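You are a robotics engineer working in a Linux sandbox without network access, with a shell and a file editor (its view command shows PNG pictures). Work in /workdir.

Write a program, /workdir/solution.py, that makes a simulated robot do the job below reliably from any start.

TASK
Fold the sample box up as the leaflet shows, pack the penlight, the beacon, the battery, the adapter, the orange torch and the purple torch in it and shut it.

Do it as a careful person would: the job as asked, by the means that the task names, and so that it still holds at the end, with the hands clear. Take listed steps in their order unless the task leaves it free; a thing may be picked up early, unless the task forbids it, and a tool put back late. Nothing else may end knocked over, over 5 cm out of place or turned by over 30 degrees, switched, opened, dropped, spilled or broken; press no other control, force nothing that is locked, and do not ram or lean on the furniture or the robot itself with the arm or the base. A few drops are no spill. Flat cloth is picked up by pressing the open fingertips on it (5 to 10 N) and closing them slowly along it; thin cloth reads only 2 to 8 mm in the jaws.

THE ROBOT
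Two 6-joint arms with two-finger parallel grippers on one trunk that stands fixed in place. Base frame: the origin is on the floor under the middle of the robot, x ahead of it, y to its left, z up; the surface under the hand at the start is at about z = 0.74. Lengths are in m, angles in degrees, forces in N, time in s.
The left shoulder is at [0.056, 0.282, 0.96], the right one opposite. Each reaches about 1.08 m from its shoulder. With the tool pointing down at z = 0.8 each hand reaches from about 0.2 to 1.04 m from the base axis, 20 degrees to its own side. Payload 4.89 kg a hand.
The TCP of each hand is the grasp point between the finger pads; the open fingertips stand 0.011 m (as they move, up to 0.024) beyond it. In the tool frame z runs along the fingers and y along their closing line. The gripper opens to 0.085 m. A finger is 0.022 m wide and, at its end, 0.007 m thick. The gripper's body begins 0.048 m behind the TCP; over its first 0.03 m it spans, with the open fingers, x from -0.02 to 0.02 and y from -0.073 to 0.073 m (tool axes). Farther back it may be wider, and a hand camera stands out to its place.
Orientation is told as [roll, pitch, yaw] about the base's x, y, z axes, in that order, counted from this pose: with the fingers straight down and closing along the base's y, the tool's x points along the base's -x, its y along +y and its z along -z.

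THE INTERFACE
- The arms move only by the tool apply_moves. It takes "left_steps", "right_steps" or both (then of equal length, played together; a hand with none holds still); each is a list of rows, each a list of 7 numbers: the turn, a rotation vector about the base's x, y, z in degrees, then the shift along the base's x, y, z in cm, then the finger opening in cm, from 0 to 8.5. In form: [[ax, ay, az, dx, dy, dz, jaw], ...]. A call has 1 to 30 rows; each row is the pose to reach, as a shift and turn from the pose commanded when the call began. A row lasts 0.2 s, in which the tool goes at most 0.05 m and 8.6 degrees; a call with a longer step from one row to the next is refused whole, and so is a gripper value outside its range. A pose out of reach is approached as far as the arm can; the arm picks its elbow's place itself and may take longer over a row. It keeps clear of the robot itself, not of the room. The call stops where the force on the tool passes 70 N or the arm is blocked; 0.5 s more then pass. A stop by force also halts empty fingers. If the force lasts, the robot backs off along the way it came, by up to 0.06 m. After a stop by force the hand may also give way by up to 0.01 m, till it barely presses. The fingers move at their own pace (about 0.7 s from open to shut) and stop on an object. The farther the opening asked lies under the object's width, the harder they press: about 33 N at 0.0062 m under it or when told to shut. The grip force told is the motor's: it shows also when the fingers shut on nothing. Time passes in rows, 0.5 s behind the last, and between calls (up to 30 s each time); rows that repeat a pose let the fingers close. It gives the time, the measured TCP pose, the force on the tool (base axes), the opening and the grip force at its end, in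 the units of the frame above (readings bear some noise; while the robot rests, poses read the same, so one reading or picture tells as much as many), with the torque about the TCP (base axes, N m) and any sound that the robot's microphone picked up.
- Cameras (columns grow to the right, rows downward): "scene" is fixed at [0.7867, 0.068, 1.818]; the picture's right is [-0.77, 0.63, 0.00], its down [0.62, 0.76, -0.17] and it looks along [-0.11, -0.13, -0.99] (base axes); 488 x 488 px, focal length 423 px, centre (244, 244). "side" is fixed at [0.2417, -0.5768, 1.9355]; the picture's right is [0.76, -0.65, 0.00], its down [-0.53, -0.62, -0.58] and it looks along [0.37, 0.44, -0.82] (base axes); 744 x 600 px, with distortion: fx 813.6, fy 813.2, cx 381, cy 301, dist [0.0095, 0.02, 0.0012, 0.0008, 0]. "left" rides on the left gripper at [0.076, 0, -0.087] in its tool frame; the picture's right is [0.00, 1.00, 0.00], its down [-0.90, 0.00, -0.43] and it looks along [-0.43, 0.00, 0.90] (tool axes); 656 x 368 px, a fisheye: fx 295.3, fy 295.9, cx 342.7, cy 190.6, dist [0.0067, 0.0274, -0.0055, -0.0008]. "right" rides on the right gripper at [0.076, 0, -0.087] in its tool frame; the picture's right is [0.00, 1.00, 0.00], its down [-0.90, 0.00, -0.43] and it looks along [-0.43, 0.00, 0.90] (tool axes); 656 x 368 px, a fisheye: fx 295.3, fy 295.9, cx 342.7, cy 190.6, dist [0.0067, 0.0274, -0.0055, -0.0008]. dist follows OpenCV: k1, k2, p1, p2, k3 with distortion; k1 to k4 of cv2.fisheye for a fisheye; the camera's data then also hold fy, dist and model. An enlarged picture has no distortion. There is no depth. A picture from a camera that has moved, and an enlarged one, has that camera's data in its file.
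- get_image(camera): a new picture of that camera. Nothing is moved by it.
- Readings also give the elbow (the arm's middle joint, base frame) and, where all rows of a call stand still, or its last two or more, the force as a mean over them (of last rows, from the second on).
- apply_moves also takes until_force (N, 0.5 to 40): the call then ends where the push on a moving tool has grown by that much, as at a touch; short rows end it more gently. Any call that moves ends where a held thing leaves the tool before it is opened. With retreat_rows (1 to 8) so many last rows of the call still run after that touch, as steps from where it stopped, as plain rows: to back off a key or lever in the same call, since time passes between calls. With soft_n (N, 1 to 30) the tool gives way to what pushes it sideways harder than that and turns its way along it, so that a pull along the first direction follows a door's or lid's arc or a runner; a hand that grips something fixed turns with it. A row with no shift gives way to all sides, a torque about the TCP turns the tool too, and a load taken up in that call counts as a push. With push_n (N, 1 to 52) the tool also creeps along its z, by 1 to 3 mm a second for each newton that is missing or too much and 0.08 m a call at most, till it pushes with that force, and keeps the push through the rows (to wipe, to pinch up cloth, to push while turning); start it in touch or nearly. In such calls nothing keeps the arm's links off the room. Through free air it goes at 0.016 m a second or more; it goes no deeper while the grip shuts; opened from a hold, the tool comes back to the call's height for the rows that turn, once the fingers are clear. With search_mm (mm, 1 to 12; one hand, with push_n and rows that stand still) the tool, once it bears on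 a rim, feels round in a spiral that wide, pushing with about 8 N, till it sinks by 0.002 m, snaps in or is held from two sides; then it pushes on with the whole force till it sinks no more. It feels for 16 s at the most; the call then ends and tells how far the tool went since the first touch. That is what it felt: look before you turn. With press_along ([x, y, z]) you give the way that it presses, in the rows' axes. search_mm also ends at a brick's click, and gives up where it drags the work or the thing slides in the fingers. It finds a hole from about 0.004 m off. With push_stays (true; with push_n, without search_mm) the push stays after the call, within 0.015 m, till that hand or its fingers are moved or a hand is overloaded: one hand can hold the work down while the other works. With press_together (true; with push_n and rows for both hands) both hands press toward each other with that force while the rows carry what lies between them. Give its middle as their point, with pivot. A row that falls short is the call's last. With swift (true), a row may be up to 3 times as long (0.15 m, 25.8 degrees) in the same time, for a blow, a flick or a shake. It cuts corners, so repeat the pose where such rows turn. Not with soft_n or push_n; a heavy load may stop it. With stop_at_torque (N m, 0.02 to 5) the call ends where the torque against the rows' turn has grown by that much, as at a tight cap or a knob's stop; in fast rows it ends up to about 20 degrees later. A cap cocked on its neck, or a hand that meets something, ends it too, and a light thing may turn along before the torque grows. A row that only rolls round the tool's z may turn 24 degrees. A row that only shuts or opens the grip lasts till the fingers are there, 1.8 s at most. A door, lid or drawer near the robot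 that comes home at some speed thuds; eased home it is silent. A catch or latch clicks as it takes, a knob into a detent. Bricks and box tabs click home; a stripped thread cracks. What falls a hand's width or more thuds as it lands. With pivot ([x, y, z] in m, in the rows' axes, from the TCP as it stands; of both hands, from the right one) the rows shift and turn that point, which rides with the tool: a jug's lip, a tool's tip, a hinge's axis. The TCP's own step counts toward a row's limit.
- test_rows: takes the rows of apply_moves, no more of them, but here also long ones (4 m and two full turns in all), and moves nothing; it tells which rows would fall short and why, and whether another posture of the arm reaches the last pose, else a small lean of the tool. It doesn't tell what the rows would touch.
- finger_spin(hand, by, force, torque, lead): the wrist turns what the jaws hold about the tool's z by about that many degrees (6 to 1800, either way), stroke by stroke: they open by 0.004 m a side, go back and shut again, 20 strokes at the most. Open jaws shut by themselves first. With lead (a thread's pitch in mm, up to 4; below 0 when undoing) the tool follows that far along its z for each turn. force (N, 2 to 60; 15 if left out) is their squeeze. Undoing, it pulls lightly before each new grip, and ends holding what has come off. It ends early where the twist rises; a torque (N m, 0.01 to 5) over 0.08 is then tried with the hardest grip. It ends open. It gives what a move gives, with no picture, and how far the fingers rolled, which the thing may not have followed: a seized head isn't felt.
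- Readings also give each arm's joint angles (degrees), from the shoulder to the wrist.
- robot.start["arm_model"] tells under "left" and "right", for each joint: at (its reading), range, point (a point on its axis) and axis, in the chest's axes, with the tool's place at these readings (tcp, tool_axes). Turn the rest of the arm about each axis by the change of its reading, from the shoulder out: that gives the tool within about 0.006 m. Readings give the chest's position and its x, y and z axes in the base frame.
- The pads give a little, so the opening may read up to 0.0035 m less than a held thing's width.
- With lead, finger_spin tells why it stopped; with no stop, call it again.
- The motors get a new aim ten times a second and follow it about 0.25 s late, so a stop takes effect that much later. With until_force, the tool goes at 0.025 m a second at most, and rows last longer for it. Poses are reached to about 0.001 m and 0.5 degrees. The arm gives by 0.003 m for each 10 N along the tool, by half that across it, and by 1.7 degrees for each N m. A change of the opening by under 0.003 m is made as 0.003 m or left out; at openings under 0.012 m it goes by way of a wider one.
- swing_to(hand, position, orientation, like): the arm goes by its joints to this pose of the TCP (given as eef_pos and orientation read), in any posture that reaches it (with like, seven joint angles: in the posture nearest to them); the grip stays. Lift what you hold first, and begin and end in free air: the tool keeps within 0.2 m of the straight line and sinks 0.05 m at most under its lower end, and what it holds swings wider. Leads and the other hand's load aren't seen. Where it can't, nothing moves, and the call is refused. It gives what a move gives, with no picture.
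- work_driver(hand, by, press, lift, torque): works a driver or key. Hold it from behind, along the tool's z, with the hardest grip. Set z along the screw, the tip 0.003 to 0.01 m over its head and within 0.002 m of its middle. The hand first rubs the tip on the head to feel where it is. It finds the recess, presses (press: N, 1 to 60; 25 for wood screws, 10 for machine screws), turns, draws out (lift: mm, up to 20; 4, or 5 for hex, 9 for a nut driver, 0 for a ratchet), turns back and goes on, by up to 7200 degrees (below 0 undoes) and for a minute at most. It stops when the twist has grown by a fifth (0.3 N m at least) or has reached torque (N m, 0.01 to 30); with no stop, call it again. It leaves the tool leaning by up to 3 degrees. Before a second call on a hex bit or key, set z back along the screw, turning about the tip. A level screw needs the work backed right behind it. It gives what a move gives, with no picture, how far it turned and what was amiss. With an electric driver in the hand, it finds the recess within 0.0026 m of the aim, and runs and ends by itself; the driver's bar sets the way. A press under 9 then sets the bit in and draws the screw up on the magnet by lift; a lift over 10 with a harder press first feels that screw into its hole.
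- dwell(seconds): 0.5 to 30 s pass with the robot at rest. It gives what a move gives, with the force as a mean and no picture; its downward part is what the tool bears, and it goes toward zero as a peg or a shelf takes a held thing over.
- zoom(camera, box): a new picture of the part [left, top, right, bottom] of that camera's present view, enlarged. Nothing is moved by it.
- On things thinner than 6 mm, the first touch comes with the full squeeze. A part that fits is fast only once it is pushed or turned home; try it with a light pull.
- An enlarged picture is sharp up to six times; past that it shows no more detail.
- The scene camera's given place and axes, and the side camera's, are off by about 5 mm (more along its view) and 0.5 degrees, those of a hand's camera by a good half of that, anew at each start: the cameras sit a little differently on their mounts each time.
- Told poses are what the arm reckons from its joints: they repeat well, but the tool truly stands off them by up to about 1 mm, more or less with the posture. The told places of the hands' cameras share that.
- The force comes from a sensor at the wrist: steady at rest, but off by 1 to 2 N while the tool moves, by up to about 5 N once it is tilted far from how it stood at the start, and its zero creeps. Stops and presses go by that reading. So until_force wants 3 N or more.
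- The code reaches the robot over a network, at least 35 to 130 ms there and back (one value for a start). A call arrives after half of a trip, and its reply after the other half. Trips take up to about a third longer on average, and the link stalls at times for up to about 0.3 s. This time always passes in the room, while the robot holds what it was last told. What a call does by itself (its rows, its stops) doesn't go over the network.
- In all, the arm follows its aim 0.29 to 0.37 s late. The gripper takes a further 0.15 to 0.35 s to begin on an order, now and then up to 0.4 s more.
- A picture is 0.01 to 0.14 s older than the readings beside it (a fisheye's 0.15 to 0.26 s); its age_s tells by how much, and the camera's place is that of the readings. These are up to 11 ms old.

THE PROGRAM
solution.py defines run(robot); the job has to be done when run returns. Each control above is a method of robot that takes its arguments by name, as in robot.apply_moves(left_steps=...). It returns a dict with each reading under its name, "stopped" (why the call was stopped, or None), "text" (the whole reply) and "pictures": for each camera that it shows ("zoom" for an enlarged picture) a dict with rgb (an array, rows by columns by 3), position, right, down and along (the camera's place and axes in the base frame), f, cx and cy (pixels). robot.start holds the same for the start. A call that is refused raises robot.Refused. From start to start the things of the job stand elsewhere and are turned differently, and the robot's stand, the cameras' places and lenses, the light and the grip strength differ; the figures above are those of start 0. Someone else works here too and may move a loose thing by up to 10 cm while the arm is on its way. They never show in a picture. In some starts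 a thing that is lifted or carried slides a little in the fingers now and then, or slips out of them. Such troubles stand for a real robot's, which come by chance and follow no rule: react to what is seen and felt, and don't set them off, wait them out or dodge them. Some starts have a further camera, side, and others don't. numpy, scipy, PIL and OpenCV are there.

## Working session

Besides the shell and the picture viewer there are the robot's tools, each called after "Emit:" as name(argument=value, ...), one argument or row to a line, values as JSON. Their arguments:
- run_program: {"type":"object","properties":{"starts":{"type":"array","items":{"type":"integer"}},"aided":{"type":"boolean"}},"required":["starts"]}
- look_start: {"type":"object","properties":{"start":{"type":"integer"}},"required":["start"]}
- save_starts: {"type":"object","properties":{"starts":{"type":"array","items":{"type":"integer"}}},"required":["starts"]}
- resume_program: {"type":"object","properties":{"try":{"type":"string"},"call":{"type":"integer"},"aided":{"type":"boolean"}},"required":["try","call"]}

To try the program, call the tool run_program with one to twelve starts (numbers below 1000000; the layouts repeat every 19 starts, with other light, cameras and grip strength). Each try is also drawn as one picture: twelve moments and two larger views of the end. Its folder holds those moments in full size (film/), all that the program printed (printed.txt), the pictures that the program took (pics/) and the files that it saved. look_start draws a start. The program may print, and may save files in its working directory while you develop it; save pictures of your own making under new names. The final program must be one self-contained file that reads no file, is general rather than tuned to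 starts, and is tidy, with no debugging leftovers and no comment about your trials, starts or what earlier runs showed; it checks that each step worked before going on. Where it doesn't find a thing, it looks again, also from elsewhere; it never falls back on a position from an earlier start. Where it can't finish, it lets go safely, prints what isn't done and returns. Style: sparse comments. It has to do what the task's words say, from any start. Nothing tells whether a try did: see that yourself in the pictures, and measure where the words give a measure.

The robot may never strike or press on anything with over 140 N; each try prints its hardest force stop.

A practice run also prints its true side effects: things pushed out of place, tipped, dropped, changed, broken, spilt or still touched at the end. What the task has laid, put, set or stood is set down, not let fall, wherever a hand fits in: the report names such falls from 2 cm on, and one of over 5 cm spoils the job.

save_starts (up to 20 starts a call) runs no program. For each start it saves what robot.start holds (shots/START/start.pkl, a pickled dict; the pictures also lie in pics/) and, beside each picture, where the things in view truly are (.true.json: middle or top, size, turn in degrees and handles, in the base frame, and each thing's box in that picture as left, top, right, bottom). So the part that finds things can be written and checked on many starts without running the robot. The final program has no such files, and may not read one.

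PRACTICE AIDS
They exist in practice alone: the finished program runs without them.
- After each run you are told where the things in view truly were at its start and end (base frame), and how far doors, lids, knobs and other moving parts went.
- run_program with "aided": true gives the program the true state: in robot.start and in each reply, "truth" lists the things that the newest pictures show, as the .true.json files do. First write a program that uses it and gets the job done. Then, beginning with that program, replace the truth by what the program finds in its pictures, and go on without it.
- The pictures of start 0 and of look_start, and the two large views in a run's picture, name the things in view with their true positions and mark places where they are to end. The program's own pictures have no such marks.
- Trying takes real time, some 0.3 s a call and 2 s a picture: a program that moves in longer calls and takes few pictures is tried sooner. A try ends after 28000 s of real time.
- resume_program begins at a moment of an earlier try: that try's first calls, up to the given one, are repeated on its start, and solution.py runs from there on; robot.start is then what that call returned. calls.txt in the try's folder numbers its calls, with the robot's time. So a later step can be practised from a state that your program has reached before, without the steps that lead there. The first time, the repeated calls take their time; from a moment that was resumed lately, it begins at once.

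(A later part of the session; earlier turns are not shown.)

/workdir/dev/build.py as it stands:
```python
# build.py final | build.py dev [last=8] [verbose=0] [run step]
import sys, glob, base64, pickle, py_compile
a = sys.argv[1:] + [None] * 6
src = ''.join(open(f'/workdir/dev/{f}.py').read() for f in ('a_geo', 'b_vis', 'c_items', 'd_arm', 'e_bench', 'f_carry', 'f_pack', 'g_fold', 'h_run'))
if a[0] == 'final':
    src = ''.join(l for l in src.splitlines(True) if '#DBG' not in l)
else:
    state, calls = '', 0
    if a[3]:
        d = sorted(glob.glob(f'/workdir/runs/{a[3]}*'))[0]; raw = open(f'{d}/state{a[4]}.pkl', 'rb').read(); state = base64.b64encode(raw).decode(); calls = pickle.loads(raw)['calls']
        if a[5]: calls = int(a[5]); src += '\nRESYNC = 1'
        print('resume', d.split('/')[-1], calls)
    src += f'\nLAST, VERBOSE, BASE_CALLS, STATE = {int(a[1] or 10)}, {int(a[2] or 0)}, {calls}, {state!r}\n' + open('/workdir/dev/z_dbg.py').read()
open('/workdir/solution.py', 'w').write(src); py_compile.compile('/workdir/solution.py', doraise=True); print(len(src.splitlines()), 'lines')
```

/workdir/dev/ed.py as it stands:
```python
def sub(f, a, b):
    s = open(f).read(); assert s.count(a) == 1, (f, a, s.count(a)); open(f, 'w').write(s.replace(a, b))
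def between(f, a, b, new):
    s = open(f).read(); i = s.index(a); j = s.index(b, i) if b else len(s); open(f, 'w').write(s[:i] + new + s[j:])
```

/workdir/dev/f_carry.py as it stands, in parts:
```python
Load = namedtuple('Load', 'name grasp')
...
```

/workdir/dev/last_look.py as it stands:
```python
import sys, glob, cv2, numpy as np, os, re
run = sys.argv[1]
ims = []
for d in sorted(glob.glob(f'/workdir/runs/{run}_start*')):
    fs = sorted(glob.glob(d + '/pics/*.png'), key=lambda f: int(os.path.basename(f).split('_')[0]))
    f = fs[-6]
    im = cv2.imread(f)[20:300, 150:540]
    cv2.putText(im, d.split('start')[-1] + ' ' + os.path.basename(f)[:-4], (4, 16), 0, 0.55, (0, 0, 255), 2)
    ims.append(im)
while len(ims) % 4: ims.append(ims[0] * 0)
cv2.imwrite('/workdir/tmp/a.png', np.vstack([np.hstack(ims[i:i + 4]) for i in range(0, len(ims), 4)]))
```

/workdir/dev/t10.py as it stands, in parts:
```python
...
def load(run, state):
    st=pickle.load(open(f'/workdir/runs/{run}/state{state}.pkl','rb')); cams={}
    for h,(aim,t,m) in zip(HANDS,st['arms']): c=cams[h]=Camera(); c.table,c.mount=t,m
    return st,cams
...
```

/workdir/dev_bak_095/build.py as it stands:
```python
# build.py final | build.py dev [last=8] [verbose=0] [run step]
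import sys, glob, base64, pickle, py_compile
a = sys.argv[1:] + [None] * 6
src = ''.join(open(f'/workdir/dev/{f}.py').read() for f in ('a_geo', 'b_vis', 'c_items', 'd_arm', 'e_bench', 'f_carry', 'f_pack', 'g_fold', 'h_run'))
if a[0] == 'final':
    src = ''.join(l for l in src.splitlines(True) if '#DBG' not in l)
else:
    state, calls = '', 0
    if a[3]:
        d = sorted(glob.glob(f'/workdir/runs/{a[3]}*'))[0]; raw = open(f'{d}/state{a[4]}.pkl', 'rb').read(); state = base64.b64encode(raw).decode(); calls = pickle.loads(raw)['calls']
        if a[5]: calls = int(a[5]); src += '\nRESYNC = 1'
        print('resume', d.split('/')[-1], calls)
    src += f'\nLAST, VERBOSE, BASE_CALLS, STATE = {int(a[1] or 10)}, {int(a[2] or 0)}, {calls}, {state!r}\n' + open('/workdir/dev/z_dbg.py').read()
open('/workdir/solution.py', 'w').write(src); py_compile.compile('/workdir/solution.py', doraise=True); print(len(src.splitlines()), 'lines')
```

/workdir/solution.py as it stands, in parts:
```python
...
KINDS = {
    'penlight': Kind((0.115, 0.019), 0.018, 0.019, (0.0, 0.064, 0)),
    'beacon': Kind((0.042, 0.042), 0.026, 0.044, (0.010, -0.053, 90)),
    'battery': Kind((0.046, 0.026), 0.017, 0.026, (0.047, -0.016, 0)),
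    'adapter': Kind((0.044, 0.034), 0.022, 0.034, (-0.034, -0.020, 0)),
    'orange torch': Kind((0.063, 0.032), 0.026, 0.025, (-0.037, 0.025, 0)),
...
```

View /workdir/tmp/a.png

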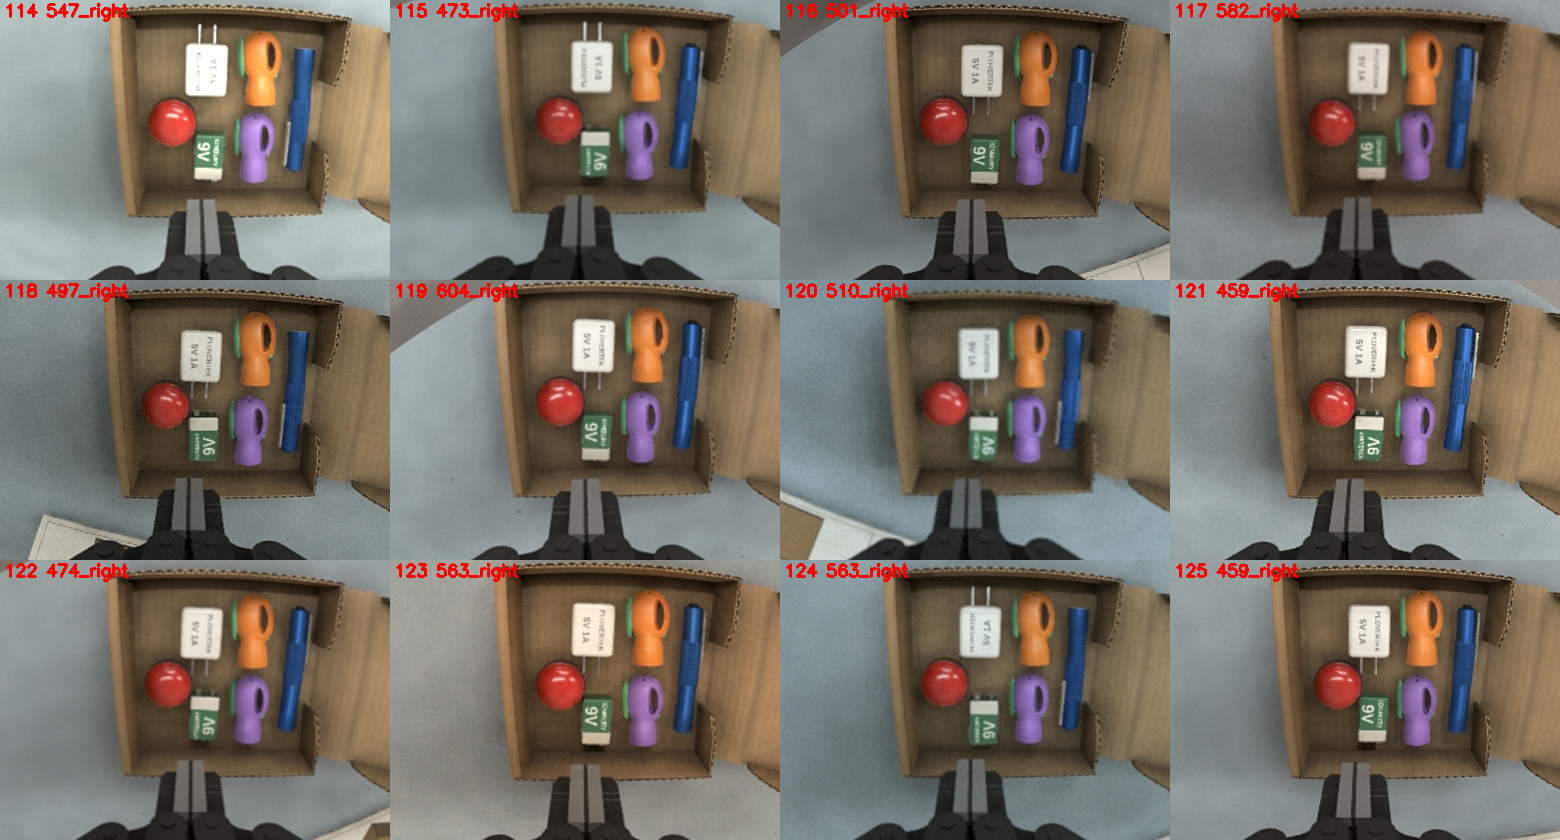

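```bash
cd /workdir/dev && python3 - <<'E'
import cv2, numpy as np, glob
fs=sorted(glob.glob('/workdir/runs/097_start120/film/*.png'))
a,b=[cv2.imread(f,0).astype(np.float32) for f in (fs[0],fs[-1])]
r=(slice(60,160),slice(310,470))
print('leaflet shift px',cv2.phaseCorrelate(a[r],b[r]))
E
grep -n -A7 'def holds' f_carry.py; grep -n -B3 -A5 'arm.load = Load' f_carry.py; grep -n 'holds' z_dbg.py; cat ed.py; grep -n '#DBG' *.py | grep -v build.py | head -20
```

```text
leaflet shift px ((0.0013775319829107957, -0.0083470803895338), 0.9979518167227507)
86:def holds(arm):
87-    """Whether the item that was picked up is still in the jaws."""
88-    if arm.load and not 0.012 < arm.opening < KINDS[arm.load.name].width + 0.012:
89-        arm.load = None
90-    return arm.load is not None
91-
92-
93-def pick_up(bench, name):
104-        bench.travel(arm, arm.reachable(raised(pose, 0.03)))
105-        if not arm.touch(pose, 6) or arm.position[2] < pose.position[2] + 0.005:
106-            arm.set_jaw(0)
107:            arm.load = Load(name, arm.aim)
108-            if holds(arm):
109-                return arm, arm.aim
110-            arm.set_jaw(pose.jaw)
111-        arm.withdraw(arm.reachable(raised(arm.aim, 0.05)))
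112-        misses += 1
def sub(f, a, b):
    s = open(f).read(); assert s.count(a) == 1, (f, a, s.count(a)); open(f, 'w').write(s.replace(a, b))
def between(f, a, b, new):
    s = open(f).read(); i = s.index(a); j = s.index(b, i) if b else len(s); open(f, 'w').write(s[:i] + new + s[j:])
b_vis.py:164:    fit_box.info = (matched, contradicted, error * (1e3, 1e3, 1), np.sqrt(np.mean(residual ** 2)), pairs) #DBG
c_items.py:55:    measure_patch.sizes[slant] = np.sort(size)[::-1] #DBG
c_items.py:57:measure_patch.sizes = {} #DBG
g_fold.py:39:            return 0 #DBG
g_fold.py:55:        return off #DBG
```

```bash
cd /workdir/dev && cat > /tmp/p.py <<'E'
from ed import *
between('f_carry.py', 'def holds(arm):', 'def pick_up', '''def in_jaws(arm, name):
    return 0.012 < arm.opening < KINDS[name].width + 0.012


def holds(arm):
    """Whether the item that was picked up is still in the jaws."""
    if arm.load and not in_jaws(arm, arm.load.name):
        print(f'The {arm.load.name} slipped out of the fingers.')
        arm.load = None
    return arm.load is not None


''')
sub('f_carry.py', '''            arm.load = Load(name, arm.aim)
            if holds(arm):
                return arm, arm.aim
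''', '''            if in_jaws(arm, name):
                arm.load = Load(name, arm.aim)
                return arm, arm.aim
''')
E
PYTHONPATH=. python3 /tmp/p.py && python3 build.py final && cd .. && diff solution.py solution_final_v1.py; cp solution.py solution_final_v2.py
```

```text
1646 lines
864,867d863
< def in_jaws(arm, name):
<     return 0.012 < arm.opening < KINDS[name].width + 0.012
< 
< 
870,871c866
<     if arm.load and not in_jaws(arm, arm.load.name):
<         print(f'The {arm.load.name} slipped out of the fingers.')
---
>     if arm.load and not 0.012 < arm.opening < KINDS[arm.load.name].width + 0.012:
890,891c885,886
<             if in_jaws(arm, name):
<                 arm.load = Load(name, arm.aim)
---
>             arm.load = Load(name, arm.aim)
>             if holds(arm):
```

Emit:
run_program(
  starts=[126,127,128,129,130,131,132,133,134,135,136,137],
)

```text
start 126: the program ran to its end; ended at 987 s after 506 calls; force stops 0; side effects: none; picture: runs/098_start126/film.png
truly, at the start (base frame, m): sample box middle [0.833, 0.017, 0.741], turned 174.0 degrees; penlight middle [0.594, 0.262, 0.749], turned -65.0 degrees; sample box inside top [0.833, 0.016, 0.743], turned 174.0 degrees; beacon middle [0.857, 0.293, 0.753], turned -135.0 degrees; battery middle [0.669, 0.26, 0.748], turned 176.0 degrees; adapter middle [1.003, -0.288, 0.751], turned 92.0 degrees; torch middle [0.606, -0.407, 0.751], turned -13.0 degrees; torch middle [0.864, -0.373, 0.751], turned -27.0 degrees; sample box right lid wing middle [0.71, -0.202, 0.741], turned to 0.0 degrees (shut 90.0, open 0.0); sample box right front ear middle [0.734, 0.145, 0.741], turned to -0.0 degrees (shut 90.0, open 0.0); sample box right back ear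 middle [0.711, -0.087, 0.741], turned to 0.0 degrees (shut 90.0, open 0.0); sample box right side middle [0.723, 0.028, 0.741], turned to 0.0 degrees (shut 90.0, open 0.0); sample box inner wall middle [0.85, 0.188, 0.741], turned to 0.0 degrees (shut 90.0, open 0.0); sample box wall top middle [0.847, 0.161, 0.741], turned to -0.0 degrees (shut 90.0, open 0.0); sample box lid middle [0.811, -0.209, 0.741], turned to 0.0 degrees (shut 90.0, open 0.0); sample box front wall middle [0.845, 0.133, 0.741], turned to -0.0 degrees (shut 90.0, open 0.0)
truly, at the end (base frame, m): sample box middle [0.737, 0.068, 0.741], turned 175.0 degrees; penlight middle [0.727, 0.003, 0.752], turned -4.0 degrees; sample box inside top [0.737, 0.066, 0.743], turned 175.0 degrees; beacon middle [0.752, 0.117, 0.756], turned 130.0 degrees; battery middle [0.781, 0.083, 0.751], turned 177.0 degrees; adapter middle [0.71, 0.093, 0.754], turned -4.0 degrees; torch middle [0.694, 0.045, 0.754], turned -3.0 degrees; torch middle [0.768, 0.037, 0.754], turned -1.0 degrees; sample box wall top middle [0.745, 0.156, 0.791], turned to 86.1 degrees (shut 90.0, open 0.0); sample box front wall middle [0.746, 0.159, 0.766], turned to 89.4 degrees (shut 90.0, open 0.0); sample box right front ear middle [0.688, 0.161, 0.766], turned to 89.6 degrees (shut 90.0, open 0.0); sample box inner wall middle [0.745, 0.152, 0.767], turned to 93.1 degrees (shut 90.0, open 0.0); sample box lid flap middle [0.744, 0.148, 0.769], turned to 86.6 degrees (shut 90.0, open 0.0); sample box left front ear middle [0.802, 0.151, 0.766], turned to 89.6 degrees (shut 90.0, open 0.0); sample box lid middle [0.736, 0.061, 0.79], turned to 93.1 degrees (shut 90.0, open 0.0); sample box right side middle [0.651, 0.076, 0.766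], turned to 89.9 degrees (shut 90.0, open 0.0)
truly, parts that move: sample box right lid wing turns from 90 (shut) to 0 (open) degrees: 0 at the start, 0 to 155.6 on the way, 92.8 at the end; sample box right front ear turns from 90 (shut) to 0 (open) degrees: -0 at the start, -76 to 146.4 on the way, 89.6 at the end; sample box right back ear turns from 90 (shut) to 0 (open) degrees: 0 at the start, -75.9 to 158.5 on the way, 90.1 at the end; sample box right side turns from 90 (shut) to 0 (open) degrees: 0 at the start, 0 to 160 on the way, 89.9 at the end; sample box inner wall turns from 90 (shut) to 0 (open) degrees: 0 at the start, 0 to 108.5 on the way, 93.1 at the end; sample box wall top turns from 90 (shut) to 0 (open) degrees: -0 at the start, -0 to 97.5 on the way, 86.1 at the end; sample box lid turns from 90 (shut) to 0 (open) degrees: 0 at the start, -1.3 to 93.1 on the way, 93.1 at the end; sample box front wall turns from 90 (shut) to 0 (open) degrees: -0 at the start, -0.1 to 90.5 on the way, 89.4 at the end
The box is folded, packed and shut.

start 127: the program ran to its end; ended at 906 s after 453 calls; force stops 0; side effects: none; picture: runs/098_start127/film.png
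truly, at the start (base frame, m): sample box middle [0.696, 0.012, 0.741], turned -18.0 degrees; penlight middle [0.64, 0.393, 0.749], turned -23.0 degrees; sample box inside top [0.696, 0.014, 0.743], turned -18.0 degrees; beacon middle [0.905, 0.109, 0.753], turned 83.0 degrees; battery middle [0.929, 0.362, 0.748], turned -21.0 degrees; adapter middle [0.87, -0.182, 0.751], turned -12.0 degrees; torch middle [0.663, -0.265, 0.751], turned -18.0 degrees; torch middle [0.607, -0.349, 0.751], turned 28.0 degrees; sample box left lid wing middle [0.669, 0.263, 0.741], turned to 0.0 degrees (shut 90.0, open 0.0); sample box lid middle [0.764, 0.229, 0.741], turned to 0.0 degrees (shut 90.0, open 0.0); sample box lid flap middle [0.797, 0.33, 0.741], turned to 0.0 degrees (shut 90.0, open 0.0); sample box inner wall middle [0.644, -0.151, 0.741], turned to 0.0 degrees (shut 90.0, open 0.0); sample box left back ear middle [0.625, 0.156, 0.741], turned to 0.0 degrees (shut 90.0, open 0.0); sample box wall top middle [0.652, -0.125, 0.741], turned to -0.0 degrees (shut 90.0, open 0.0); sample box front wall middle [0.66, -0.098, 0.741], turned to -0.0 degrees (shut 90.0, open 0.0); sample box back wall middle [0.731, 0.123, 0.741], turned to -0.0 degrees (shut 90.0, open 0.0)
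truly, at the end (base frame, m): sample box middle [0.693, 0.012, 0.741], turned -18.0 degrees; penlight middle [0.711, 0.077, 0.752], turned -18.0 degrees; sample box inside top [0.694, 0.014, 0.743], turned -18.0 degrees; beacon middle [0.688, -0.041, 0.756], turned -85.0 degrees; battery middle [0.731, -0.019, 0.751], turned -19.0 degrees; adapter middle [0.659, 0.0, 0.754], turned -20.0 degrees; torch middle [0.662, 0.048, 0.754], turned -14.0 degrees; torch middle [0.732, 0.024, 0.754], turned -14.0 degrees; sample box wall top middle [0.666, -0.072, 0.791], turned to 88.2 degrees (shut 90.0, open 0.0); sample box front wall middle [0.665, -0.075, 0.766], turned to 89.4 degrees (shut 90.0, open 0.0); sample box left front ear middle [0.612, -0.055, 0.766], turned to 89.6 degrees (shut 90.0, open 0.0); sample box inner wall middle [0.667, -0.069, 0.767], turned to 90.9 degrees (shut 90.0, open 0.0); sample box lid flap middle [0.669, -0.064, 0.768], turned to 86.4 degrees (shut 90.0, open 0.0); sample box right front ear middle [0.721, -0.09, 0.766], turned to 89.6 degrees (shut 90.0, open 0.0); sample box lid middle [0.695, 0.019, 0.789], turned to 93.3 degrees (shut 90.0, open 0.0); sample box left side middle [0.611, 0.038, 0.766], turned to 89.9 degrees (shut 90.0, open 0.0)
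truly, parts that move: sample box left lid wing turns from 90 (shut) to 0 (open) degrees: 0 at the start, 0 to 157.3 on the way, 93.8 at the end; sample box lid turns from 90 (shut) to 0 (open) degrees: 0 at the start, -1.3 to 93.3 on the way, 93.3 at the end; sample box lid flap turns from 90 (shut) to 0 (open) degrees: 0 at the start, 0 to 106.7 on the way, 86.4 at the end; sample box inner wall turns from 90 (shut) to 0 (open) degrees: 0 at the start, 0 to 104.6 on the way, 90.9 at the end; sample box left back ear turns from 90 (shut) to 0 (open) degrees: 0 at the start, -76.5 to 159.9 on the way, 94.7 at the end; sample box wall top turns from 90 (shut) to 0 (open) degrees: -0 at the start, -0 to 97.4 on the way, 88.2 at the end; sample box front wall turns from 90 (shut) to 0 (open) degrees: -0 at the start, -0.1 to 90.5 on the way, 89.4 at the end; sample box back wall turns from 90 (shut) to 0 (open) degrees: -0 at the start, -0.1 to 90.6 on the way, 87.6 at the end
The box is folded, packed and shut.

start 128: the program ran to its end; ended at 906 s after 449 calls; force stops 0; side effects: none; picture: runs/098_start128/film.png
truly, at the start (base frame, m): sample box middle [0.635, -0.135, 0.741], turned -1.0 degrees; penlight middle [0.89, 0.328, 0.749], turned -140.0 degrees; sample box inside top [0.636, -0.133, 0.743], turned -1.0 degrees; beacon middle [0.666, 0.362, 0.753], turned -137.0 degrees; battery middle [0.657, 0.279, 0.748], turned 159.0 degrees; adapter middle [0.866, -0.291, 0.751], turned 99.0 degrees; torch middle [0.561, -0.383, 0.751], turned -42.0 degrees; torch middle [0.787, -0.4, 0.751], turned -3.0 degrees; sample box left front ear middle [0.522, -0.25, 0.741], turned to -0.0 degrees (shut 90.0, open 0.0); sample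 box front wall middle [0.633, -0.251, 0.741], turned to -0.0 degrees (shut 90.0, open 0.0); sample box wall top middle [0.633, -0.279, 0.741], turned to -0.0 degrees (shut 90.0, open 0.0); sample box inner wall middle [0.632, -0.306, 0.741], turned to 0.0 degrees (shut 90.0, open 0.0); sample box left side middle [0.524, -0.133, 0.741], turned to 0.0 degrees (shut 90.0, open 0.0); sample box lid flap middle [0.641, 0.199, 0.741], turned to 0.0 degrees (shut 90.0, open 0.0); sample box lid middle [0.639, 0.093, 0.741], turned to 0.0 degrees (shut 90.0, open 0.0); sample box left lid wing middle [0.538, 0.098, 0.741], turned to 0.0 degrees (shut 90.0, open 0.0)
truly, at the end (base frame, m): sample box middle [0.632, -0.133, 0.741], turned -1.0 degrees; penlight middle [0.632, -0.068, 0.752], turned -180.0 degrees; sample box inside top [0.632, -0.131, 0.743], turned -1.0 degrees; beacon middle [0.642, -0.185, 0.756], turned 132.0 degrees; battery middle [0.674, -0.151, 0.751], turned 178.0 degrees; adapter middle [0.601, -0.154, 0.754], turned -4.0 degrees; torch middle [0.592, -0.108, 0.754], turned 0.0 degrees; sample box wall top middle [0.63, -0.221, 0.791], turned to 89.0 degrees (shut 90.0, open 0.0); sample box front wall middle [0.63, -0.225, 0.766], turned to 89.4 degrees (shut 90.0, open 0.0); sample box left front ear middle [0.573, -0.22, 0.766], turned to 89.6 degrees (shut 90.0, open 0.0); sample box inner wall middle [0.63, -0.218, 0.766], turned to 90.2 degrees (shut 90.0, open 0.0); sample box lid flap middle [0.63, -0.213, 0.768], turned to 86.6 degrees (shut 90.0, open 0.0); sample box right front ear middle [0.687, -0.222, 0.766], turned to 89.6 degrees (shut 90.0, open 0.0); sample box lid middle [0.632, -0.126, 0.789], turned to 93.1 degrees (shut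 90.0, open 0.0); sample box left side middle [0.545, -0.131, 0.766], turned to 90.0 degrees (shut 90.0, open 0.0); sample box left lid wing middle [0.551, -0.127, 0.77], turned to 94.0 degrees (shut 90.0, open 0.0)
truly, parts that move: sample box left front ear turns from 90 (shut) to 0 (open) degrees: -0 at the start, -77 to 146.3 on the way, 89.6 at the end; sample box front wall turns from 90 (shut) to 0 (open) degrees: -0 at the start, -0.1 to 90.5 on the way, 89.4 at the end; sample box wall top turns from 90 (shut) to 0 (open) degrees: -0 at the start, -0 to 97.3 on the way, 89 at the end; sample box inner wall turns from 90 (shut) to 0 (open) degrees: 0 at the start, 0 to 105.6 on the way, 90.2 at the end; sample box left side turns from 90 (shut) to 0 (open) degrees: 0 at the start, 0 to 160.4 on the way, 90 at the end; sample box lid flap turns from 90 (shut) to 0 (open) degrees: 0 at the start, 0 to 102.6 on the way, 86.6 at the end; sample box lid turns from 90 (shut) to 0 (open) degrees: 0 at the start, -1.4 to 93.1 on the way, 93.1 at the end; sample box left lid wing turns from 90 (shut) to 0 (open) degrees: 0 at the start, 0 to 157.6 on the way, 94 at the end
The box is folded, packed and shut.

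start 129: the program ran to its end; ended at 923 s after 450 calls; force stops 0; side effects: none; picture: runs/098_start129/film.png
truly, at the start (base frame, m): sample box middle [0.743, -0.067, 0.741], turned 18.0 degrees; penlight middle [0.816, 0.341, 0.749], turned 121.0 degrees; sample box inside top [0.742, -0.066, 0.743], turned 18.0 degrees; beacon middle [0.889, 0.146, 0.753], turned 0.0 degrees; battery middle [0.657, 0.352, 0.748], turned -178.0 degrees; adapter middle [0.773, -0.317, 0.751], turned 176.0 degrees; torch middle [0.613, -0.281, 0.751], turned -6.0 degrees; torch middle [0.825, -0.394, 0.751], turned -4.0 degrees; sample box lid flap middle [0.639, 0.25, 0.741], turned to 0.0 degrees (shut 90.0, open 0.0); sample box lid middle [0.672, 0.149, 0.741], turned to 0.0 degrees (shut 90.0, open 0.0); sample box right lid wing middle [0.767, 0.183, 0.741], turned to 0.0 degrees (shut 90.0, open 0.0); sample box left lid wing middle [0.575, 0.12, 0.741], turned to 0.0 degrees (shut 90.0, open 0.0); sample box left front ear middle [0.674, -0.213, 0.741], turned to -0.0 degrees (shut 90.0, open 0.0); sample box back wall middle [0.706, 0.043, 0.741], turned to -0.0 degrees (shut 90.0, open 0.0); sample box right back ear middle [0.812, 0.077, 0.741], turned to 0.0 degrees (shut 90.0, open 0.0); sample box left back ear middle [0.601, 0.008, 0.741], turned to 0.0 degrees (shut 90.0, open 0.0)
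truly, at the end (base frame, m): sample box middle [0.726, -0.063, 0.741], turned 18.0 degrees; penlight middle [0.706, -0.001, 0.752], turned -161.0 degrees; sample box inside top [0.726, -0.062, 0.743], turned 18.0 degrees; beacon middle [0.754, -0.108, 0.756], turned -72.0 degrees; battery middle [0.771, -0.067, 0.751], turned -163.0 degrees; adapter middle [0.69, -0.097, 0.754], turned -164.0 degrees; torch middle [0.68, -0.05, 0.754], turned 17.0 degrees; torch middle [0.752, -0.03, 0.754], turned 22.0 degrees; sample box wall top middle [0.754, -0.148, 0.791], turned to 87.9 degrees (shut 90.0, open 0.0); sample box front wall middle [0.755, -0.151, 0.766], turned to 89.4 degrees (shut 90.0, open 0.0); sample box left front ear middle [0.699, -0.165, 0.766], turned to 89.6 degrees (shut 90.0, open 0.0); sample box inner wall middle [0.752, -0.144, 0.767], turned to 91.3 degrees (shut 90.0, open 0.0); sample box lid flap middle [0.751, -0.14, 0.77], turned to 86.8 degrees (shut 90.0, open 0.0); sample box right front ear middle [0.808, -0.13, 0.766], turned to 89.6 degrees (shut 90.0, open 0.0); sample box lid middle [0.724, -0.056, 0.79], turned to 92.8 degrees (shut 90.0, open 0.0); sample box left side middle [0.644, -0.09, 0.766], turned to 89.9 degrees (shut 90.0, open 0.0)
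truly, parts that move: sample box lid flap turns from 90 (shut) to 0 (open) degrees: 0 at the start, 0 to 104.4 on the way, 86.8 at the end; sample box lid turns from 90 (shut) to 0 (open) degrees: 0 at the start, -1.4 to 92.8 on the way, 92.8 at the end; sample box right lid wing turns from 90 (shut) to 0 (open) degrees: 0 at the start, 0 to 154.4 on the way, 92 at the end; sample box left lid wing turns from 90 (shut) to 0 (open) degrees: 0 at the start, 0 to 155.9 on the way, 92.9 at the end; sample box left front ear turns from 90 (shut) to 0 (open) degrees: -0 at the start, -76.4 to 144.5 on the way, 89.6 at the end; sample box back wall turns from 90 (shut) to 0 (open) degrees: -0 at the start, -0.1 to 90.6 on the way, 87.4 at the end; sample box right back ear turns from 90 (shut) to 0 (open) degrees: 0 at the start, -72.4 to 160 on the way, 90.2 at the end; sample box left back ear turns from 90 (shut) to 0 (open) degrees: 0 at the start, -76.4 to 157.3 on the way, 90.1 at the end
The box is folded, packed and shut.

start 130: the program ran to its end; ended at 1010 s after 516 calls; force stops 0; side effects: none; picture: runs/098_start130/film.png
truly, at the start (base frame, m): sample box middle [0.669, -0.096, 0.741], turned 21.0 degrees; penlight middle [0.915, 0.254, 0.749], turned -90.0 degrees; sample box inside top [0.668, -0.095, 0.743], turned 21.0 degrees; beacon middle [0.844, 0.279, 0.753], turned 169.0 degrees; battery middle [0.733, 0.291, 0.748], turned 98.0 degrees; adapter middle [0.823, -0.353, 0.751], turned 179.0 degrees; torch middle [0.686, -0.319, 0.751], turned 2.0 degrees; torch middle [0.789, -0.432, 0.751], turned 1.0 degrees; sample box left front ear middle [0.607, -0.246, 0.741], turned to -0.0 degrees (shut 90.0, open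 0.0); sample box inner wall middle [0.73, -0.257, 0.741], turned to -0.0 degrees (shut 90.0, open 0.0); sample box wall top middle [0.72, -0.231, 0.741], turned to -0.0 degrees (shut 90.0, open 0.0); sample box front wall middle [0.71, -0.205, 0.741], turned to -0.0 degrees (shut 90.0, open 0.0); sample box left side middle [0.565, -0.136, 0.741], turned to 0.0 degrees (shut 90.0, open 0.0); sample box right front ear middle [0.814, -0.166, 0.741], turned to -0.0 degrees (shut 90.0, open 0.0); sample box left back ear middle [0.524, -0.028, 0.741], turned to 0.0 degrees (shut 90.0, open 0.0)
truly, at the end (base frame, m): sample box middle [0.661, -0.097, 0.741], turned 20.0 degrees; penlight middle [0.637, -0.035, 0.752], turned 20.0 degrees; sample box inside top [0.661, -0.095, 0.743], turned 20.0 degrees; beacon middle [0.689, -0.142, 0.756], turned 104.0 degrees; battery middle [0.706, -0.101, 0.751], turned -161.0 degrees; adapter middle [0.627, -0.133, 0.754], turned -161.0 degrees; torch middle [0.617, -0.088, 0.754], turned 24.0 degrees; torch middle [0.686, -0.063, 0.754], turned 24.0 degrees; sample box wall top middle [0.692, -0.18, 0.791], turned to 88.6 degrees (shut 90.0, open 0.0); sample box front wall middle [0.693, -0.183, 0.766], turned to 89.4 degrees (shut 90.0, open 0.0); sample box left front ear middle [0.638, -0.2, 0.766], turned to 89.6 degrees (shut 90.0, open 0.0); sample box inner wall middle [0.69, -0.176, 0.767], turned to 90.5 degrees (shut 90.0, open 0.0); sample box lid flap middle [0.689, -0.172, 0.768], turned to 86.6 degrees (shut 90.0, open 0.0); sample box right front ear middle [0.746, -0.16, 0.766], turned to 89.6 degrees (shut 90.0, open 0.0); sample box lid middle [0.659, -0.09, 0.789], turned to 93.1 degrees (shut 90.0, open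 0.0); sample box left side middle [0.58, -0.127, 0.766], turned to 89.9 degrees (shut 90.0, open 0.0)
truly, parts that move: sample box left front ear turns from 90 (shut) to 0 (open) degrees: -0 at the start, -76.9 to 145.3 on the way, 89.6 at the end; sample box inner wall turns from 90 (shut) to 0 (open) degrees: -0 at the start, -0 to 105.2 on the way, 90.5 at the end; sample box wall top turns from 90 (shut) to 0 (open) degrees: -0 at the start, -0 to 97.4 on the way, 88.6 at the end; sample box front wall turns from 90 (shut) to 0 (open) degrees: -0 at the start, -0.1 to 90.5 on the way, 89.4 at the end; sample box left side turns from 90 (shut) to 0 (open) degrees: 0 at the start, 0 to 160.4 on the way, 89.9 at the end; sample box right front ear turns from 90 (shut) to 0 (open) degrees: -0 at the start, -73.5 to 146.1 on the way, 89.6 at the end; sample box left back ear turns from 90 (shut) to 0 (open) degrees: 0 at the start, -77.2 to 158 on the way, 93.4 at the end; sample box lid flap turns from 90 (shut) to 0 (open) degrees: 0 at the start, 0 to 102.4 on the way, 86.6 at the end
The penlight slipped out of the fingers.
The box is folded, packed and shut.

start 131: the program ran to its end; ended at 959 s after 466 calls; force stops 0; side effects: none; picture: runs/098_start131/film.png
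truly, at the start (base frame, m): sample box middle [0.717, -0.151, 0.741], turned 16.0 degrees; penlight middle [0.704, 0.267, 0.749], turned 131.0 degrees; sample box inside top [0.717, -0.149, 0.743], turned 16.0 degrees; beacon middle [0.537, 0.17, 0.753], turned 56.0 degrees; battery middle [0.853, 0.232, 0.748], turned -115.0 degrees; adapter middle [0.621, -0.538, 0.751], turned 105.0 degrees; torch middle [0.586, -0.365, 0.751], turned 11.0 degrees; torch middle [0.687, -0.443, 0.751], turned -15.0 degrees; sample box lid flap middle [0.628, 0.171, 0.741], turned to -0.0 degrees (shut 90.0, open 0.0); sample box lid middle [0.656, 0.068, 0.741], turned to -0.0 degrees (shut 90.0, open 0.0); sample box right lid wing middle [0.753, 0.098, 0.741], turned to 0.0 degrees (shut 90.0, open 0.0); sample box left lid wing middle [0.558, 0.044, 0.741], turned to 0.0 degrees (shut 90.0, open 0.0); sample box back wall middle [0.686, -0.039, 0.741], turned to 0.0 degrees (shut 90.0, open 0.0); sample box left front ear middle [0.641, -0.294, 0.741], turned to -0.0 degrees (shut 90.0, open 0.0); sample box right back ear middle [0.793, -0.01, 0.741], turned to 0.0 degrees (shut 90.0, open 0.0); sample box left back ear middle [0.579, -0.069, 0.741], turned to 0.0 degrees (shut 90.0, open 0.0)
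truly, at the end (base frame, m): sample box middle [0.707, -0.132, 0.741], turned 15.0 degrees; penlight middle [0.689, -0.069, 0.752], turned -164.0 degrees; sample box inside top [0.706, -0.13, 0.743], turned 15.0 degrees; beacon middle [0.731, -0.178, 0.756], turned -19.0 degrees; battery middle [0.751, -0.138, 0.751], turned -166.0 degrees; adapter middle [0.684, -0.16, 0.754], turned 14.0 degrees; torch middle [0.661, -0.118, 0.754], turned 17.0 degrees; torch middle [0.732, -0.099, 0.754], turned 17.0 degrees; sample box wall top middle [0.73, -0.217, 0.791], turned to 87.2 degrees (shut 90.0, open 0.0); sample box front wall middle [0.731, -0.221, 0.766], turned to 89.4 degrees (shut 90.0, open 0.0); sample box left front ear middle [0.675, -0.232, 0.766], turned to 89.6 degrees (shut 90.0, open 0.0); sample box inner wall middle [0.729, -0.214, 0.767], turned to 92.0 degrees (shut 90.0, open 0.0); sample box lid flap middle [0.728, -0.209, 0.769], turned to 86.7 degrees (shut 90.0, open 0.0); sample box right front ear middle [0.785, -0.202, 0.766], turned to 89.6 degrees (shut 90.0, open 0.0); sample box lid middle [0.705, -0.125, 0.79], turned to 92.9 degrees (shut 90.0, open 0.0); sample box left side middle [0.623, -0.155, 0.766], turned to 89.9 degrees (shut 90.0, open 0.0)
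truly, parts that move: sample box lid flap turns from 90 (shut) to 0 (open) degrees: -0 at the start, -0 to 101.6 on the way, 86.7 at the end; sample box lid turns from 90 (shut) to 0 (open) degrees: -0 at the start, -1.4 to 92.9 on the way, 92.9 at the end; sample box right lid wing turns from 90 (shut) to 0 (open) degrees: 0 at the start, 0 to 155.1 on the way, 92.5 at the end; sample box left lid wing turns from 90 (shut) to 0 (open) degrees: 0 at the start, 0 to 156.2 on the way, 93.1 at the end; sample box back wall turns from 90 (shut) to 0 (open) degrees: 0 at the start, -0.1 to 90.6 on the way, 87.4 at the end; sample box left front ear turns from 90 (shut) to 0 (open) degrees: -0 at the start, -76.9 to 144.6 on the way, 89.6 at the end; sample box right back ear turns from 90 (shut) to 0 (open) degrees: 0 at the start, -72.7 to 158.5 on the way, 91.6 at the end; sample box left back ear turns from 90 (shut) to 0 (open) degrees: 0 at the start, -76.9 to 157.2 on the way, 91.6 at the end
The box is folded, packed and shut.

start 132: the program ran to its end; ended at 977 s after 489 calls; force stops 0; side effects: none; picture: runs/098_start132/film.png
truly, at the start (base frame, m): sample box middle [0.74, -0.105, 0.741], turned 27.0 degrees; penlight middle [0.848, 0.186, 0.749], turned 67.0 degrees; sample box inside top [0.739, -0.104, 0.743], turned 27.0 degrees; beacon middle [0.971, 0.262, 0.753], turned -6.0 degrees; battery middle [0.592, 0.334, 0.748], turned -156.0 degrees; adapter middle [0.881, -0.337, 0.751], turned 179.0 degrees; torch middle [0.61, -0.342, 0.751], turned 6.0 degrees; torch middle [0.689, -0.432, 0.751], turned 20.0 degrees; sample box left front ear middle [0.693, -0.26, 0.741], turned to -0.0 degrees (shut 90.0,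 open 0.0); sample box lid flap middle [0.591, 0.193, 0.741], turned to 0.0 degrees (shut 90.0, open 0.0); sample box left side middle [0.641, -0.155, 0.741], turned to 0.0 degrees (shut 90.0, open 0.0); sample box left lid wing middle [0.546, 0.055, 0.741], turned to 0.0 degrees (shut 90.0, open 0.0); sample box lid middle [0.638, 0.098, 0.741], turned to 0.0 degrees (shut 90.0, open 0.0); sample box front wall middle [0.792, -0.209, 0.741], turned to -0.0 degrees (shut 90.0, open 0.0); sample box wall top middle [0.805, -0.234, 0.741], turned to -0.0 degrees (shut 90.0, open 0.0); sample box inner wall middle [0.817, -0.259, 0.741], turned to 0.0 degrees (shut 90.0, open 0.0)
truly, at the end (base frame, m): sample box middle [0.726, -0.095, 0.741], turned 26.0 degrees; penlight middle [0.697, -0.037, 0.752], turned -153.0 degrees; sample box inside top [0.726, -0.093, 0.743], turned 26.0 degrees; beacon middle [0.76, -0.137, 0.756], turned -40.0 degrees; battery middle [0.771, -0.093, 0.751], turned -156.0 degrees; adapter middle [0.696, -0.134, 0.754], turned -155.0 degrees; torch middle [0.679, -0.091, 0.754], turned 28.0 degrees; torch middle [0.746, -0.058, 0.754], turned 28.0 degrees; sample box wall top middle [0.765, -0.174, 0.791], turned to 87.2 degrees (shut 90.0, open 0.0); sample box front wall middle [0.767, -0.177, 0.766], turned to 89.4 degrees (shut 90.0, open 0.0); sample box left front ear middle [0.714, -0.2, 0.766], turned to 89.6 degrees (shut 90.0, open 0.0); sample box inner wall middle [0.764, -0.171, 0.767], turned to 92.0 degrees (shut 90.0, open 0.0); sample box lid flap middle [0.762, -0.167, 0.77], turned to 87.0 degrees (shut 90.0, open 0.0); sample box right front ear middle [0.817, -0.149, 0.766], turned to 89.6 degrees (shut 90.0, open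 0.0); sample box lid middle [0.723, -0.089, 0.79], turned to 92.6 degrees (shut 90.0, open 0.0); sample box left lid wing middle [0.652, -0.127, 0.771], turned to 93.7 degrees (shut 90.0, open 0.0)
truly, parts that move: sample box left front ear turns from 90 (shut) to 0 (open) degrees: -0 at the start, -76.2 to 143.3 on the way, 89.6 at the end; sample box lid flap turns from 90 (shut) to 0 (open) degrees: 0 at the start, 0 to 107.5 on the way, 87 at the end; sample box left side turns from 90 (shut) to 0 (open) degrees: 0 at the start, 0 to 160.1 on the way, 90 at the end; sample box left lid wing turns from 90 (shut) to 0 (open) degrees: 0 at the start, 0 to 157 on the way, 93.7 at the end; sample box lid turns from 90 (shut) to 0 (open) degrees: 0 at the start, -1.3 to 92.6 on the way, 92.6 at the end; sample box front wall turns from 90 (shut) to 0 (open) degrees: -0 at the start, -0.1 to 90.5 on the way, 89.4 at the end; sample box wall top turns from 90 (shut) to 0 (open) degrees: -0 at the start, -0 to 97.5 on the way, 87.2 at the end; sample box inner wall turns from 90 (shut) to 0 (open) degrees: 0 at the start, 0 to 104.3 on the way, 92 at the end
The box is folded, packed and shut.

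start 133: the program ran to its end; ended at 979 s after 510 calls; force stops 0; side effects: none; picture: runs/098_start133/film.png
truly, at the start (base frame, m): sample box middle [0.8, -0.042, 0.741], turned 7.0 degrees; penlight middle [0.579, 0.196, 0.749], turned -118.0 degrees; sample box inside top [0.8, -0.04, 0.743], turned 7.0 degrees; beacon middle [0.918, 0.212, 0.753], turned 97.0 degrees; battery middle [0.7, 0.375, 0.748], turned -42.0 degrees; adapter middle [0.718, -0.4, 0.751], turned -104.0 degrees; torch middle [0.652, -0.242, 0.751], turned -15.0 degrees; torch middle [0.754, -0.304, 0.751], turned -12.0 degrees; sample box left lid wing middle [0.674, 0.176, 0.741], turned to 0.0 degrees (shut 90.0, open 0.0); sample box left back ear middle [0.677, 0.061, 0.741], turned to 0.0 degrees (shut 90.0, open 0.0); sample box lid middle [0.774, 0.184, 0.741], turned to 0.0 degrees (shut 90.0, open 0.0); sample box lid flap middle [0.762, 0.29, 0.741], turned to 0.0 degrees (shut 90.0, open 0.0); sample box back wall middle [0.787, 0.074, 0.741], turned to -0.0 degrees (shut 90.0, open 0.0); sample box left side middle [0.69, -0.054, 0.741], turned to 0.0 degrees (shut 90.0, open 0.0); sample box left front ear middle [0.704, -0.171, 0.741], turned to -0.0 degrees (shut 90.0, open 0.0); sample box right lid wing middle [0.874, 0.199, 0.741], turned to -0.0 degrees (shut 90.0, open 0.0)
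truly, at the end (base frame, m): sample box middle [0.744, -0.079, 0.741], turned 6.0 degrees; penlight middle [0.736, -0.013, 0.752], turned -173.0 degrees; sample box inside top [0.744, -0.077, 0.743], turned 6.0 degrees; beacon middle [0.76, -0.129, 0.756], turned 13.0 degrees; battery middle [0.792, -0.091, 0.751], turned 4.0 degrees; adapter middle [0.702, -0.104, 0.754], turned -175.0 degrees; torch middle [0.776, -0.051, 0.754], turned 9.0 degrees; sample box wall top middle [0.753, -0.167, 0.791], turned to 86.5 degrees (shut 90.0, open 0.0); sample box front wall middle [0.754, -0.17, 0.766], turned to 89.4 degrees (shut 90.0, open 0.0); sample box left front ear middle [0.696, -0.172, 0.766], turned to 89.6 degrees (shut 90.0, open 0.0); sample box inner wall middle [0.753, -0.163, 0.767], turned to 92.6 degrees (shut 90.0, open 0.0); sample box lid flap middle [0.752, -0.158, 0.768], turned to 86.4 degrees (shut 90.0, open 0.0); sample box right front ear middle [0.81, -0.161, 0.766], turned to 89.6 degrees (shut 90.0, open 0.0); short cell middle [0.795, -0.6, 0.748], turned 10.0 degrees; white gear middle [0.715, -0.635, 0.746], turned -90.0 degrees; short cell middle [0.79, -0.65, 0.748], turned -40.0 degrees
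truly, parts that move: sample box left lid wing turns from 90 (shut) to 0 (open) degrees: 0 at the start, 0 to 157.8 on the way, 94.1 at the end; sample box left back ear turns from 90 (shut) to 0 (open) degrees: 0 at the start, -76.4 to 159.4 on the way, 94.1 at the end; sample box lid turns from 90 (shut) to 0 (open) degrees: 0 at the start, -1.3 to 93.3 on the way, 93.3 at the end; sample box lid flap turns from 90 (shut) to 0 (open) degrees: 0 at the start, 0 to 104.9 on the way, 86.4 at the end; sample box back wall turns from 90 (shut) to 0 (open) degrees: -0 at the start, -0.1 to 90.6 on the way, 87.5 at the end; sample box left side turns from 90 (shut) to 0 (open) degrees: 0 at the start, 0 to 160.2 on the way, 89.9 at the end; sample box left front ear turns from 90 (shut) to 0 (open) degrees: -0 at the start, -76.5 to 145.1 on the way, 89.6 at the end; sample box right lid wing turns from 90 (shut) to 0 (open) degrees: -0 at the start, -0 to 155.2 on the way, 92.5 at the end
The box is folded, packed and shut.

start 134: the program ran to its end; ended at 943 s after 466 calls; force stops 0; side effects: none; picture: runs/098_start134/film.png
truly, at the start (base frame, m): sample box middle [0.62, -0.182, 0.741], turned -5.0 degrees; penlight middle [0.651, 0.302, 0.749], turned -40.0 degrees; sample box inside top [0.62, -0.18, 0.743], turned -5.0 degrees; beacon middle [0.884, 0.322, 0.753], turned 3.0 degrees; battery middle [0.758, 0.243, 0.748], turned -129.0 degrees; adapter middle [0.814, -0.505, 0.751], turned -67.0 degrees; torch middle [0.543, -0.462, 0.751], turned -17.0 degrees; torch middle [0.645, -0.481, 0.751], turned -20.0 degrees; sample box lid flap middle [0.648, 0.15, 0.741], turned to 0.0 degrees (shut 90.0, open 0.0); sample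 box lid middle [0.639, 0.044, 0.741], turned to 0.0 degrees (shut 90.0, open 0.0); sample box left lid wing middle [0.539, 0.056, 0.741], turned to 0.0 degrees (shut 90.0, open 0.0); sample box left front ear middle [0.5, -0.29, 0.741], turned to -0.0 degrees (shut 90.0, open 0.0); sample box front wall middle [0.61, -0.298, 0.741], turned to -0.0 degrees (shut 90.0, open 0.0); sample box wall top middle [0.608, -0.326, 0.741], turned to -0.0 degrees (shut 90.0, open 0.0); sample box inner wall middle [0.606, -0.353, 0.741], turned to 0.0 degrees (shut 90.0, open 0.0); sample box left side middle [0.509, -0.173, 0.741], turned to 0.0 degrees (shut 90.0, open 0.0)
truly, at the end (base frame, m): sample box middle [0.618, -0.181, 0.741], turned -5.0 degrees; penlight middle [0.622, -0.113, 0.752], turned -5.0 degrees; sample box inside top [0.618, -0.179, 0.743], turned -5.0 degrees; beacon middle [0.625, -0.233, 0.756], turned -91.0 degrees; battery middle [0.659, -0.201, 0.751], turned 175.0 degrees; adapter middle [0.57, -0.197, 0.754], turned 174.0 degrees; torch middle [0.58, -0.151, 0.754], turned -3.0 degrees; torch middle [0.655, -0.16, 0.754], turned 0.0 degrees; sample box wall top middle [0.611, -0.269, 0.791], turned to 88.3 degrees (shut 90.0, open 0.0); sample box front wall middle [0.61, -0.272, 0.766], turned to 89.4 degrees (shut 90.0, open 0.0); sample box left front ear middle [0.554, -0.264, 0.766], turned to 89.6 degrees (shut 90.0, open 0.0); sample box inner wall middle [0.611, -0.265, 0.767], turned to 90.9 degrees (shut 90.0, open 0.0); sample box lid flap middle [0.611, -0.261, 0.769], turned to 86.8 degrees (shut 90.0, open 0.0); sample box right front ear middle [0.668, -0.274, 0.766], turned to 89.6 degrees (shut 90.0, open 0.0); sample box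 lid middle [0.619, -0.174, 0.79], turned to 92.9 degrees (shut 90.0, open 0.0); sample box left side middle [0.532, -0.173, 0.766], turned to 89.9 degrees (shut 90.0, open 0.0)
truly, parts that move: sample box lid flap turns from 90 (shut) to 0 (open) degrees: 0 at the start, 0 to 105.4 on the way, 86.8 at the end; sample box lid turns from 90 (shut) to 0 (open) degrees: 0 at the start, -1.5 to 92.9 on the way, 92.9 at the end; sample box left lid wing turns from 90 (shut) to 0 (open) degrees: 0 at the start, 0 to 155.9 on the way, 93 at the end; sample box left front ear turns from 90 (shut) to 0 (open) degrees: -0 at the start, -76.3 to 146.3 on the way, 89.6 at the end; sample box front wall turns from 90 (shut) to 0 (open) degrees: -0 at the start, -0.1 to 90.5 on the way, 89.4 at the end; sample box wall top turns from 90 (shut) to 0 (open) degrees: -0 at the start, -0 to 97.5 on the way, 88.3 at the end; sample box inner wall turns from 90 (shut) to 0 (open) degrees: 0 at the start, 0 to 104.7 on the way, 90.9 at the end; sample box left side turns from 90 (shut) to 0 (open) degrees: 0 at the start, 0 to 160.1 on the way, 89.9 at the end
The box is folded, packed and shut.

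start 135: the program ran to its end; ended at 916 s after 455 calls; force stops 0; side effects: none; picture: runs/098_start135/film.png
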